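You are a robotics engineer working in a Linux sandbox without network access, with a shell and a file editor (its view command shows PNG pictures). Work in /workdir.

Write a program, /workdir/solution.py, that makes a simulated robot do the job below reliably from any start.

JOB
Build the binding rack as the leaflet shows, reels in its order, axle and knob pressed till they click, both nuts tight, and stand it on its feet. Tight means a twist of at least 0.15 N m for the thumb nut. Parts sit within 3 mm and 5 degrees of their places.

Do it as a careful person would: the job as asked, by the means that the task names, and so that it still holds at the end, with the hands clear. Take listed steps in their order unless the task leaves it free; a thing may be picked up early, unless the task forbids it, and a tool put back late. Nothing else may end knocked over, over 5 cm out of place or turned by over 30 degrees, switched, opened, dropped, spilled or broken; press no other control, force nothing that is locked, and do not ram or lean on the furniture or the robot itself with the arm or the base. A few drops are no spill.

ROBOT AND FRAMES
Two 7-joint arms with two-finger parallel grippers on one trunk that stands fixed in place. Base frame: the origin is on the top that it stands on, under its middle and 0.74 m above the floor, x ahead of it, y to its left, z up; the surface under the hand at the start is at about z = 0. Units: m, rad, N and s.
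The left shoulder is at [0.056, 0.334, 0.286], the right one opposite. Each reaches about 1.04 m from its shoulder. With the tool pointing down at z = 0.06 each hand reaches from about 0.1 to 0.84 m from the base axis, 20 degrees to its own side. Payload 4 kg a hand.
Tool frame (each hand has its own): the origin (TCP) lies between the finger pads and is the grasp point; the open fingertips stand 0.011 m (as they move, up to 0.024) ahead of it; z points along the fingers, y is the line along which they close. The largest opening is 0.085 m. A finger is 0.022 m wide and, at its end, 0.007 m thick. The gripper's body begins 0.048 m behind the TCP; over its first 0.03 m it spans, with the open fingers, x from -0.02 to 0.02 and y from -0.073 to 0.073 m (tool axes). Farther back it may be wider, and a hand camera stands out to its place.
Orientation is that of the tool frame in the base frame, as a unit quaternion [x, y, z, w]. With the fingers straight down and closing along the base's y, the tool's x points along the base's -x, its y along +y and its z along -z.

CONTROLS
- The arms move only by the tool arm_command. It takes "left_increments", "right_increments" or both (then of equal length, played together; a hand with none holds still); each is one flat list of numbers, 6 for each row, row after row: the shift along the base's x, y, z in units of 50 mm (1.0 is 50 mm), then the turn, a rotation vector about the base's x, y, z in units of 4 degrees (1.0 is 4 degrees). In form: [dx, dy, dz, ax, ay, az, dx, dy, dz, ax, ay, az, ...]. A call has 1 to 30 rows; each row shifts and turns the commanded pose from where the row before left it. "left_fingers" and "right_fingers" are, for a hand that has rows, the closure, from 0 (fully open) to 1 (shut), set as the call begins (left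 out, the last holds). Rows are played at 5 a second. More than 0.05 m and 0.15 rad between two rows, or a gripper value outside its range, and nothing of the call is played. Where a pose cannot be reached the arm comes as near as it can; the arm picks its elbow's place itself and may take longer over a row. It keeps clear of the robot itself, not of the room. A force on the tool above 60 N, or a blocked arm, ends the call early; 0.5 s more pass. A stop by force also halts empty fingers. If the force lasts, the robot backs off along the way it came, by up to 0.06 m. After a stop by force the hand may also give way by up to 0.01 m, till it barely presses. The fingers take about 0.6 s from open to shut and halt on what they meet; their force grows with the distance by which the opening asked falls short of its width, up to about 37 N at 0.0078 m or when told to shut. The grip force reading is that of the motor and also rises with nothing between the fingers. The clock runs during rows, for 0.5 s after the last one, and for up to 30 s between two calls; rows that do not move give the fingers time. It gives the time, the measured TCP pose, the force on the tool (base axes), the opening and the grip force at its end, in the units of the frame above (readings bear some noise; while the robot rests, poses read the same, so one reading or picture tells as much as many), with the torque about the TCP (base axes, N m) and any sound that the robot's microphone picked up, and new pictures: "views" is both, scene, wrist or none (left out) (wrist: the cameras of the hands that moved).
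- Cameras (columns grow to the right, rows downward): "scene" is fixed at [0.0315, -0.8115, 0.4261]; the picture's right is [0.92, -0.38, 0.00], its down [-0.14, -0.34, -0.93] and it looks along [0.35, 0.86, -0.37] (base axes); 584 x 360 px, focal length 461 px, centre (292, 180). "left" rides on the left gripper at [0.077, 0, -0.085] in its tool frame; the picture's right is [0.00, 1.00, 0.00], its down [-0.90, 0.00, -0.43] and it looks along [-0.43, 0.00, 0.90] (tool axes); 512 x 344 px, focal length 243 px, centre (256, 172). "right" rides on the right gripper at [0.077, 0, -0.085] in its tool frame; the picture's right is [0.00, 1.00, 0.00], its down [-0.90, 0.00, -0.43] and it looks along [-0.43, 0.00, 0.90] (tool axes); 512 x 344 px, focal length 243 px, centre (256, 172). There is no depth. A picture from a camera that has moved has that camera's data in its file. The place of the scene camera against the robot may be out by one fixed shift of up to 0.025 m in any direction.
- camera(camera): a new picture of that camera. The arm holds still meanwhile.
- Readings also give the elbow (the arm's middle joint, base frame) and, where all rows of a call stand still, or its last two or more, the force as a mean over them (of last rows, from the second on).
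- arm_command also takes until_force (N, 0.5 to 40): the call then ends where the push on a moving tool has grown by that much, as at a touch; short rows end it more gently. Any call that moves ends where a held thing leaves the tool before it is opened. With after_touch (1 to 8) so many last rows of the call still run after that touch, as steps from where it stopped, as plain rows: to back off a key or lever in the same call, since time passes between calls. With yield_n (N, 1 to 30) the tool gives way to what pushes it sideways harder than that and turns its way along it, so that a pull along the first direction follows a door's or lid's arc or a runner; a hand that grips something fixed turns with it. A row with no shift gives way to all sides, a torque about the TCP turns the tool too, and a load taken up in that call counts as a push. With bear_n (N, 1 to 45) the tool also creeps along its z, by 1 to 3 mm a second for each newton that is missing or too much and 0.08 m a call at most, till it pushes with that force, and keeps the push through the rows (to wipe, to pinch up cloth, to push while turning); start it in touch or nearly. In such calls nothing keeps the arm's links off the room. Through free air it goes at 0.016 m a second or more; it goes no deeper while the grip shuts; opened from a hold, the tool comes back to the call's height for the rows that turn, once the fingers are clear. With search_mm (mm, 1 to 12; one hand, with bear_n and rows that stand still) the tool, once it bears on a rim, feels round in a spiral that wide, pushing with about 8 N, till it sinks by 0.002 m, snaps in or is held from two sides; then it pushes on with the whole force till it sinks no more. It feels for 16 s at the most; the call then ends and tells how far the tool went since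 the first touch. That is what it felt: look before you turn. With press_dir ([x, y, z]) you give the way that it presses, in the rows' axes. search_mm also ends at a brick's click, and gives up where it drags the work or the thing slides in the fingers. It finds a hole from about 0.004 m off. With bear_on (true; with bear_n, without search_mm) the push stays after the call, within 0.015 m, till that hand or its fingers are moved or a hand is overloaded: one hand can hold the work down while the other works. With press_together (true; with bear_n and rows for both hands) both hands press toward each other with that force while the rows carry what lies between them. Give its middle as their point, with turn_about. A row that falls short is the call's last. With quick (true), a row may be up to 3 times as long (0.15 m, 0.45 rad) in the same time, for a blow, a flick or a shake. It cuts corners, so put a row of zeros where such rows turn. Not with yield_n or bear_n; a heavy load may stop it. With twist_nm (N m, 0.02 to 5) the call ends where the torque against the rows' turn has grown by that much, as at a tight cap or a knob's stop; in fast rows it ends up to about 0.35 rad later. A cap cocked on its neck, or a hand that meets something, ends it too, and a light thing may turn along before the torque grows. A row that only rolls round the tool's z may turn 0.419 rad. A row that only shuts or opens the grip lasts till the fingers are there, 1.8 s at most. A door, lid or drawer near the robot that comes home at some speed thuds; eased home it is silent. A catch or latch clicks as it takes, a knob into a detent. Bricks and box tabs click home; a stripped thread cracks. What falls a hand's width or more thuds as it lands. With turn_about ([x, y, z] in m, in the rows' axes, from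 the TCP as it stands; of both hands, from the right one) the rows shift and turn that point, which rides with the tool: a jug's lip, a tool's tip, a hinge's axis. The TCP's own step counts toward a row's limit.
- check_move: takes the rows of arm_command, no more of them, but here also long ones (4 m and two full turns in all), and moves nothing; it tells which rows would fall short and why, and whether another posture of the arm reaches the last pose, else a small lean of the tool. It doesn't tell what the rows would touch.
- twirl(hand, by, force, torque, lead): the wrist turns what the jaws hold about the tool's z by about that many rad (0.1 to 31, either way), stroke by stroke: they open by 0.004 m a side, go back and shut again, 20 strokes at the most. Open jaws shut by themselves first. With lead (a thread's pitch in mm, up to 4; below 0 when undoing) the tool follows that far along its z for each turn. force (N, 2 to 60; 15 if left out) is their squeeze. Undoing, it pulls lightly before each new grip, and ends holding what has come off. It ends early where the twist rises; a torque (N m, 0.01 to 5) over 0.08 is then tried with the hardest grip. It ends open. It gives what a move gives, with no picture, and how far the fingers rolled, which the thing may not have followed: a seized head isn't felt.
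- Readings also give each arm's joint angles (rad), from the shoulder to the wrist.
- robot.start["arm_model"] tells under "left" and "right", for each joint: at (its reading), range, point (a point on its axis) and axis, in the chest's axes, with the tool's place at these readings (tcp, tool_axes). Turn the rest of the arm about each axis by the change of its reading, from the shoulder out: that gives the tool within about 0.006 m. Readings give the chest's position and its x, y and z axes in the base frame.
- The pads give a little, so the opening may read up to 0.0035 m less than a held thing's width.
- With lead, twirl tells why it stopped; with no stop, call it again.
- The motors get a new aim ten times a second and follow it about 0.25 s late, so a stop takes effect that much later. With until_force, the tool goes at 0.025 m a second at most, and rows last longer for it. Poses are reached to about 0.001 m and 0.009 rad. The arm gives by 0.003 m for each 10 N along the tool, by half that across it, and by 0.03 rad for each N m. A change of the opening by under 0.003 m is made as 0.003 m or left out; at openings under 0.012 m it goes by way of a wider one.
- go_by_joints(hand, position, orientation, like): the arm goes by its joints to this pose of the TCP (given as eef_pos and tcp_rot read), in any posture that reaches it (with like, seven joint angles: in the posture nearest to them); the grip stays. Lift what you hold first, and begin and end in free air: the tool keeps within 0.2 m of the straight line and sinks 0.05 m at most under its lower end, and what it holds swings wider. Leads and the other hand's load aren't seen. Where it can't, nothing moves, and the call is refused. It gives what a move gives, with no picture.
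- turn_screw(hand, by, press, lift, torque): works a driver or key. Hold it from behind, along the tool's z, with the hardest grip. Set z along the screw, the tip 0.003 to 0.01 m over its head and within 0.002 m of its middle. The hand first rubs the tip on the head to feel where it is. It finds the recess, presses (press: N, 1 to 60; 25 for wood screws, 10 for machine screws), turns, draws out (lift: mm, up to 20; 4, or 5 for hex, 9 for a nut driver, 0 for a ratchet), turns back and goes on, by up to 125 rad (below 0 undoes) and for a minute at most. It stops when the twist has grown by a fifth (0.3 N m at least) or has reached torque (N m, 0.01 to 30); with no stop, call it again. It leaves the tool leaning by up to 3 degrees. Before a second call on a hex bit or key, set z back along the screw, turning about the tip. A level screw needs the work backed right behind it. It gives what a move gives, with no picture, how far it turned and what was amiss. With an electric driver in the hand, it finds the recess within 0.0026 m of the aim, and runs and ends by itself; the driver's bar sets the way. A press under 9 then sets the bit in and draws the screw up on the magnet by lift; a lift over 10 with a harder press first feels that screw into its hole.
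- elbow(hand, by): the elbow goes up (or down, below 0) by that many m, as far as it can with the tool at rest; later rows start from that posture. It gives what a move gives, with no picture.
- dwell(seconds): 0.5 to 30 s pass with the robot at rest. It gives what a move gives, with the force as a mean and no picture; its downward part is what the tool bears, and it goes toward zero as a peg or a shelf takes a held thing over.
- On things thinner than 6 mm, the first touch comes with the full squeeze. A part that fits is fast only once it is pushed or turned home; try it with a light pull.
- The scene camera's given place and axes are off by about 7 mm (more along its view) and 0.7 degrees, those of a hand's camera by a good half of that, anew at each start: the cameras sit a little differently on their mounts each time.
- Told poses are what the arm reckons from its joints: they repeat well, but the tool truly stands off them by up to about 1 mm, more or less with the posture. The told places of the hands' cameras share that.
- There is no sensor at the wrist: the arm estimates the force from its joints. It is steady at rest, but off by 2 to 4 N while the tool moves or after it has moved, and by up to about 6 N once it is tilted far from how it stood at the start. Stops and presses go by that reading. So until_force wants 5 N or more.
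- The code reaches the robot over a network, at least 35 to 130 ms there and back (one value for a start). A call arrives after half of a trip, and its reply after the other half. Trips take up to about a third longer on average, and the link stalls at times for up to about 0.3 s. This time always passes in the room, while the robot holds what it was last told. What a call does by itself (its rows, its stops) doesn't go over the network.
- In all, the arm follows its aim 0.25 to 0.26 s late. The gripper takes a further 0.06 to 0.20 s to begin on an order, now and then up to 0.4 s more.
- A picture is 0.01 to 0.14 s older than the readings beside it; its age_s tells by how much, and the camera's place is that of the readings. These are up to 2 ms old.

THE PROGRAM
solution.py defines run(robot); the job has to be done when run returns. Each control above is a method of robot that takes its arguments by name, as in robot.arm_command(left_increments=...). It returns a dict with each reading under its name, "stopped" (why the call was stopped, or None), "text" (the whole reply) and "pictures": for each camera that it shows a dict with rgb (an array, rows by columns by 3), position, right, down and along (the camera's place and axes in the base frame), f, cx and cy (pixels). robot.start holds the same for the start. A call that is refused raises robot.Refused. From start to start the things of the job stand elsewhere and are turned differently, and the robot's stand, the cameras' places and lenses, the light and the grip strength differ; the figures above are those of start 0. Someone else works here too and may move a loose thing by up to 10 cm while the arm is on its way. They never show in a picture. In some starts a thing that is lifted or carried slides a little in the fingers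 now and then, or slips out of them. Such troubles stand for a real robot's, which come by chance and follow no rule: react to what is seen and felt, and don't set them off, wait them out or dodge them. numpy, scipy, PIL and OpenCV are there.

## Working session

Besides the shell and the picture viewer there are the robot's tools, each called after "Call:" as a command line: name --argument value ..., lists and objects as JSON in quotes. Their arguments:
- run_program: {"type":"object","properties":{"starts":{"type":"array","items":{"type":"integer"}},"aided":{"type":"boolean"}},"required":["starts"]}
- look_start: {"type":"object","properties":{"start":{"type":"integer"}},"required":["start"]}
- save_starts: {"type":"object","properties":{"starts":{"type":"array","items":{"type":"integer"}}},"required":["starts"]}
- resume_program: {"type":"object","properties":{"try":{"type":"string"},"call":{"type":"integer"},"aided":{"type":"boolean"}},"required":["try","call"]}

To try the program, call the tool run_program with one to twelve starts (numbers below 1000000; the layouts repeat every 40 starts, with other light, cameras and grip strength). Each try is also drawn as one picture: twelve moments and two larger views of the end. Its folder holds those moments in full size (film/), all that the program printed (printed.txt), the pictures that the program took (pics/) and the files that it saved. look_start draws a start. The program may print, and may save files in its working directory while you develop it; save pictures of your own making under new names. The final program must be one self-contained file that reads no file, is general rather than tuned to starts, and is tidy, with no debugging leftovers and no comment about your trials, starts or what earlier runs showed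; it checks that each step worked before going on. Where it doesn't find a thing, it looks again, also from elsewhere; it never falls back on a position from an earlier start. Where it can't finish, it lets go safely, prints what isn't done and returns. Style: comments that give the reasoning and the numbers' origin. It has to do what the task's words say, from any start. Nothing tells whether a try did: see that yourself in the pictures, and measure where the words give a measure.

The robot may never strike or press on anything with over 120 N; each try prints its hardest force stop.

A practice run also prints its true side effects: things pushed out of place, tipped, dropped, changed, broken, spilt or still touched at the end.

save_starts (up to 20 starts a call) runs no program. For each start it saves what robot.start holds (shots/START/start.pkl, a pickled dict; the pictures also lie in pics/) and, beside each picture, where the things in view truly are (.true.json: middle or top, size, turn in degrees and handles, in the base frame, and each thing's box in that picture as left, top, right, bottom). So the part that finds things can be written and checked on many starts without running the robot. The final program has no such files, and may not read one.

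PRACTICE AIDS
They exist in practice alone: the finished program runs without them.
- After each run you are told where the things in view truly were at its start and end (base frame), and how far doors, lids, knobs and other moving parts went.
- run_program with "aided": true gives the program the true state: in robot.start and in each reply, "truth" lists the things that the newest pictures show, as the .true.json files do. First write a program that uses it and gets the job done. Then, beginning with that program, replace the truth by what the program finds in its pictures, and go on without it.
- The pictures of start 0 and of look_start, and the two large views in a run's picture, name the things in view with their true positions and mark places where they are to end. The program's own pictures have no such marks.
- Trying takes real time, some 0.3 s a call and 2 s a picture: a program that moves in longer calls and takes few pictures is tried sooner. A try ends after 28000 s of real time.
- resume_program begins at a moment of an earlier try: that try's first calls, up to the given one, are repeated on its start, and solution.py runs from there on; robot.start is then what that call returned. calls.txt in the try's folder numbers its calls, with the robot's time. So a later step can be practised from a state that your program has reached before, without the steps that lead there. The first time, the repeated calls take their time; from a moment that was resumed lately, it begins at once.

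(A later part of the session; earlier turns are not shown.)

View /workdir/tmp/b.png

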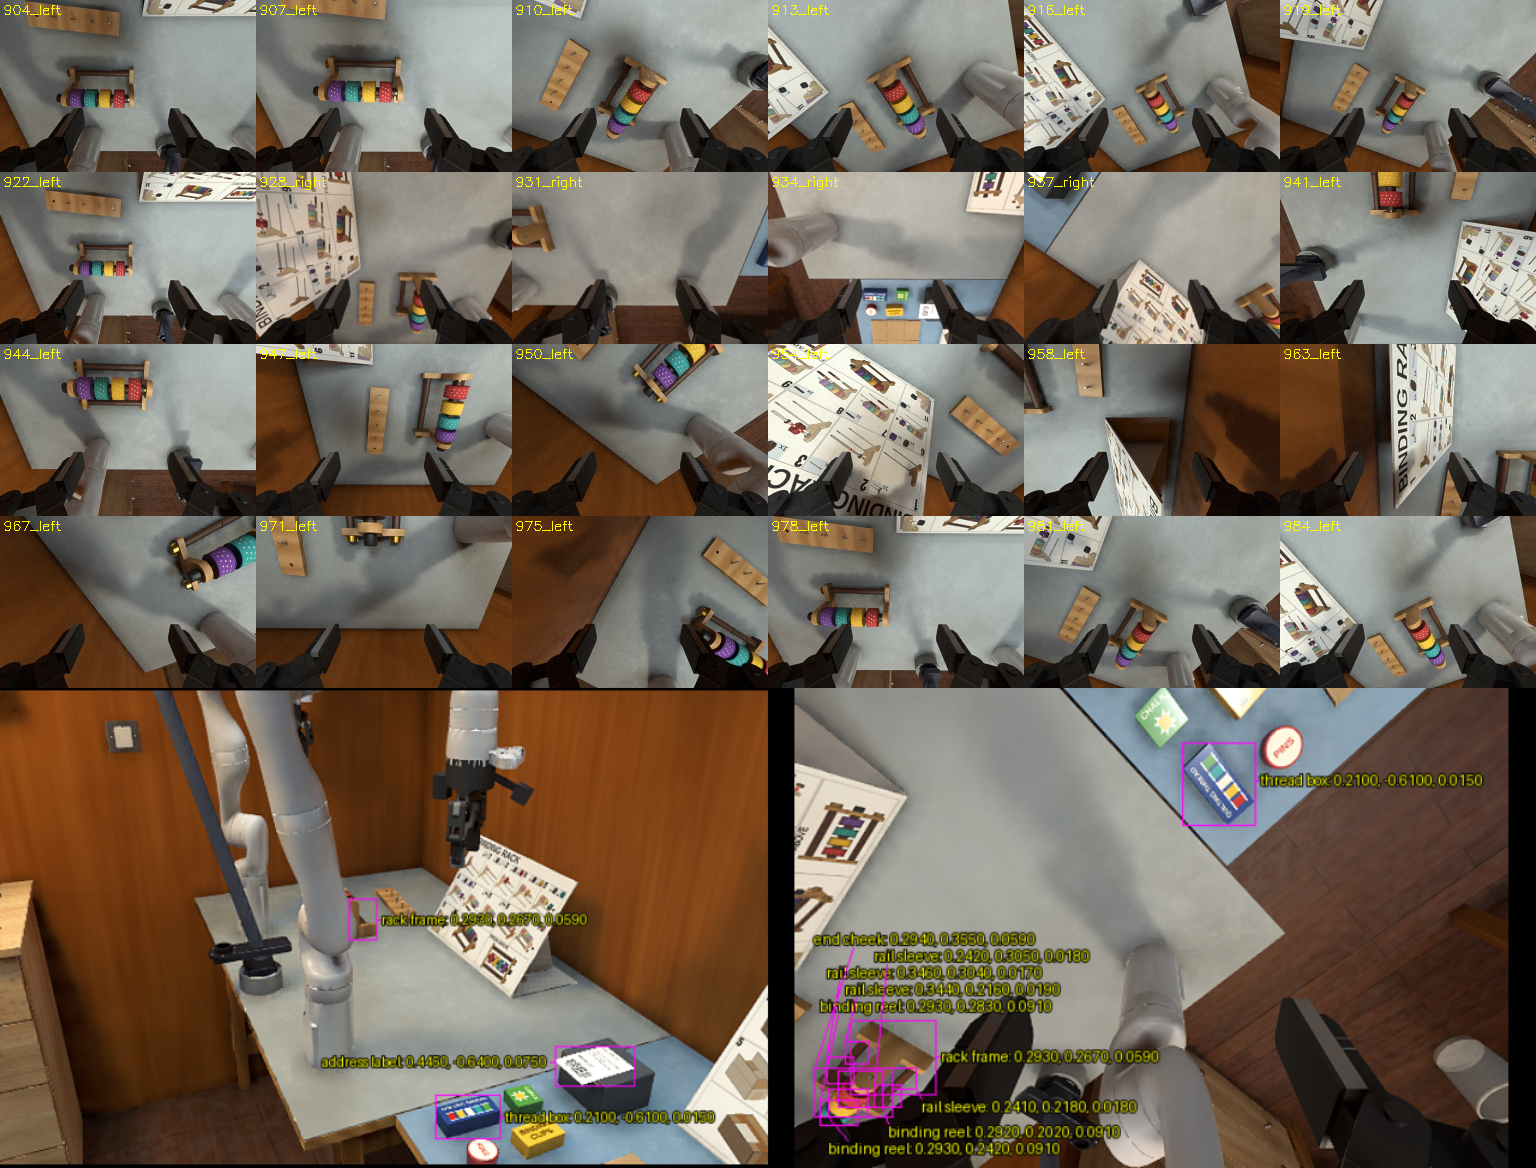

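```bash
cd /workdir && grep -n "def find" -A75 src/h_look.py
```

```text
57:    def find_homes(self):
58-        """Each hand waits high up on its own side, as far out as the wall allows."""
59-        for hand, sign in zip(HANDS, (1, -1)):
60-            options = [(10 * k / 8, [Pose(self.arms[hand].shoulder * (1, 1, 0) + 0.25 * level(a) + 0.45 * Z,
61-                                          tool_axes(a))], None)
62-                       for k, a in enumerate(sign * np.radians(np.arange(45, -46, -15)))]
63-            self.homes[hand] = self.ways(hand, options, others=np.zeros((0, 4)))[0]
64-
65-    def at_home(self, hand):
66-        """The arm's spheres when it is out of the other one's way."""
67-        return self.arms[hand].body(self.homes[hand].q, self.opening(hand))
68-
69-    def go_home(self, hand):
70-        if np.abs(self.joints(hand) - self.homes[hand].q).max() > 0.3 and not self.reach([self.homes[hand]]):
71-            raise Trouble(f'the {hand} arm found no way back')
72-
73-    def measure(self, view, thing):
74-        """Correct the pose of a thing that is not held; None if it is out of view."""
75-        found = refit([view], thing, self.things)
76-        if found is False:
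77-            # It may have gone with what it sits on.
78-            thing.lost = (thing.carrier or thing).lost = True
79-            raise Trouble(f'the {thing.name} is no longer where it was')
80-        return found
81-
82-    def measure_hold(self, views, hand):
83-        """Correct the pose of the held thing in the fingers, where it shows."""
84-        thing, tool = self.held[hand], self.pose(hand)
85-        # Edges behind it can match two thirds of its outline by chance, so a big change needs more.
86-        guesses = ([(thing.pose, SNUG, least_share(thing), 0.07)]
87-                   + [(thing.pose.raised(-dz), SLID, 0.74, 0.07) for dz in np.arange(0, 0.021, 0.004)]
88-                   + [(thing.pose, KNOCKED, 0.74, 0.2 if len(views) == 1 else 0)])
89-        refit(views, thing, [], guesses, lying(tool.p, heading(tool.R[:, 1]) + np.pi / 2))
90-        self.hold[hand] = tool.inverse() @ thing.pose
91-
92-    def side_views(self, hand):
93-        """A view of the held thing from the other hand, if that can look about along the fingers' closing."""
94-        helper, closing = other(hand), heading(self.pose(hand).R[:, 1])
95-        options = [(2 * abs(np.sin(side)) - lean, poses, None)
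96-                   for side, lean in itertools.product(np.radians(np.arange(0, 360, 20)), (0.2, 0.5, 0.8))
97-                   for _, poses, _ in self.view_options(self.held[hand].middle, 0.32, [closing + side], [lean])]
98-        self.set_opening(helper, FULL_OPENING)
99-        if not self.reach(self.ways(helper, options)):
100-            return []
101-        view = self.look(helper)
102-        self.go_home(helper)
103-        return [view]
104-
105-    def free_hands(self, point):
106-        """The empty hands, the one on this point's side first."""
107-        return [hand for hand in HANDS[::1 if point[1] > 0 else -1] if self.held[hand] is None]
108-
109-    def look_round(self, point, distance, count=3):
110-        """Views of a point from headings that lie 60 degrees apart or, where there is no room for that, 30."""
111-        views = []
112-        for apart, hand in itertools.product((1.0, 0.5), self.free_hands(point)):
113-            self.go_home(other(hand))
114-            self.set_opening(hand, FULL_OPENING)
115-            options = [(2 * abs(lean) + 8 * more, poses, None) for more in (0, 0.08) for lean in (0.0, 0.3, -0.3)
116-                       for _, poses, _ in self.view_options(
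117-                           point, distance + more, np.radians(np.arange(0, 360, 30)), [lean])]
118-            while len(views) < count:
119-                fresh = [option for option in options
120-                         if all(abs(wrap(option[1][0].yaw - view.tool.yaw)) > apart for view in views)]
121-                if not self.reach(self.ways(hand, fresh)):
122-                    break
123-                views.append(self.look(hand))
124-            if len(views) == count:
125-                break
126-        return views
127-
128-    def searches(self, scopes):
129-        """Searches, as views and the corners of what they cover.
130-
131-        A scope is a point, how far off it the cameras stand and how far the search reaches,
132-        or None for the whole bench.
--
179:    def find(self, thing, places=()):
180-        """Find a lost thing: at one of these places (carrier, seat), or anywhere."""
181-        if thing.kind in ('frame', 'holder', 'axle'):
182-            self.stay_high(OVER_ALL)
183-        elif thing.kind == 'sleeve':
184-            self.stay_high(HOLDER_H + thing.height + 0.015)
185-        thing.lost, found, small = True, {}, thing.kind in Search.LOOKS
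186-        thing.put_on(None, thing.pose)
187-        for sighting in self.sightings(thing, places):
188-            # Nooks can pass for a small part, above all for a tilted one. So a place counts
189-            # for less each time that it has come to nothing.
190-            trust = sighting.score ** (1 + sum(sighting.near([lead], 0.1) for lead in thing.leads))
191-            # Of doubtful sightings, those near its last place are likelier.
192-            found[sighting] = trust - 0.2 * np.linalg.norm(flat(sighting.middle - thing.middle))
193-            if trust > least_share(thing) + 0.17 + 0.08 * (small and sighting.askew):
194-                break
195-        best = max(found, key=found.get, default=None)
196-        if not best or best.score < least_share(thing) - 0.05:
197-            raise Trouble(f'the {thing.name} is nowhere to be seen')
198-        if small and not best.carrier:
199-            thing.leads.append(best)
200-        thing.put_on(best.carrier, best.seat)
201-        thing.lost, thing.askew, self.floor = False, best.askew, 0.0
202-
203-
```

```bash
cd /workdir && cmp solution.py runs/058_start718/solution.py && cmp solution.py runs/057_start602/solution.py && echo same; sed -n 1,32p solution.py; grep -nE "print\(|^import|^from" solution.py; grep -niE "trial|debug|todo|practice|earlier run|start [0-9]|truth" solution.py; cat runs/05[78]_*/printed.txt | sort | uniq -c | sort -rn; echo; grep -l "slipped out" runs/05[78]_*/printed.txt | wc -l; grep -h "slipped out" runs/05[78]_*/printed.txt | wc -l; grep -l Mishap runs/05[78]_*/printed.txt | wc -l
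```

```text
same
"""Build the binding rack that the leaflet shows, and stand it on its feet.

The rack is built lying on its fixed cheek, with the axle and both rods upright, so that
every part goes on from above. The hands' cameras find the parts; each part is measured
again before it is taken and, in the fingers, before it is put on. Spacers, reels and
sleeves are carried all the way down to their seats by a hand that leans clear of the
shaft. The controller does not know the room, so postures and paths are planned here.

Units are m, rad and N, in the robot's base frame, unless a name or comment says degrees.
"""
import collections
import contextlib
import functools
import itertools

import cv2
import numpy as np
from scipy.spatial import cKDTree
from scipy.spatial.transform import Rotation

# ------------------------------------------------------------------ the kit, as measured
# A cheek is a T: a foot bar with a round-ended stem. Its own frame has the origin under
# the axle hole, x along the bar, y up the stem and z through the board.
BOARD = 0.014
BAR_HALF, BAR_TOP, FOOT = 0.072, -0.056, -0.092
STEM_HALF, STEM_TOP = 0.022, 0.026
RODS = np.array([[-0.052, -0.074, 0.0], [0.052, -0.074, 0.0]])
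ROD_R, AXLE_R = 0.003, 0.005
TIP_Z = 0.215                    # where the rods and the seated axle end
OVER_ALL = TIP_Z + 0.015         # a height that clears everything on the bench
AXLE_LENGTH, AXLE_STUB, COLLAR_R, COLLAR_H = 0.213, 0.012, 0.009, 0.003
# Outer radius, height and bore radius of the turned parts.
11:import collections
12:import contextlib
13:import functools
14:import itertools
16:import cv2
17:import numpy as np
18:from scipy.spatial import cKDTree
19:from scipy.spatial.transform import Rotation
2875:                print('Mishap:', mishap)
2915:        print(f'Stopped: {mishap}. Not done:', ', '.join(left + ['standing the rack up']))
2917:        print('The rack is built and stands on its feet.' if job.clicks >= len(job.push_fits) else
     24 The rack is built and stands on its feet.
      4 Mishap: the spacer is no longer where it was
      4 Mishap: the nut slipped out of the left hand
      3 Mishap: the spacer does not come to rest in its place
      2 Mishap: the teal reel slipped out of the right hand
      2 Mishap: the spacer slipped out of the right hand
      2 Mishap: the sleeve slipped out of the left hand
      1 Mishap: the spacer slipped out of the left hand
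      1 Mishap: the sleeve does not come to rest in its place
      1 Mishap: the right hand was stopped in row 2 (right hand): the held thing left the tool; the commanded pose is now the measured one
      1 Mishap: the red reel is no longer where it was
      1 Mishap: the purple reel is no longer where it was
      1 Mishap: the nut does not come to rest in its place
      1 Mishap: the frame slipped out of the left hand
      1 Mishap: the frame is no longer where it was
      1 Mishap: the frame has been moved
      1 Mishap: the fingers did not close on the spacer
      1 Mishap: the cheek slipped out of the left hand
      1 Mishap: the axle slipped out of the left hand
      1 Mishap: the axle does not come to rest in its place

11
14
17
```

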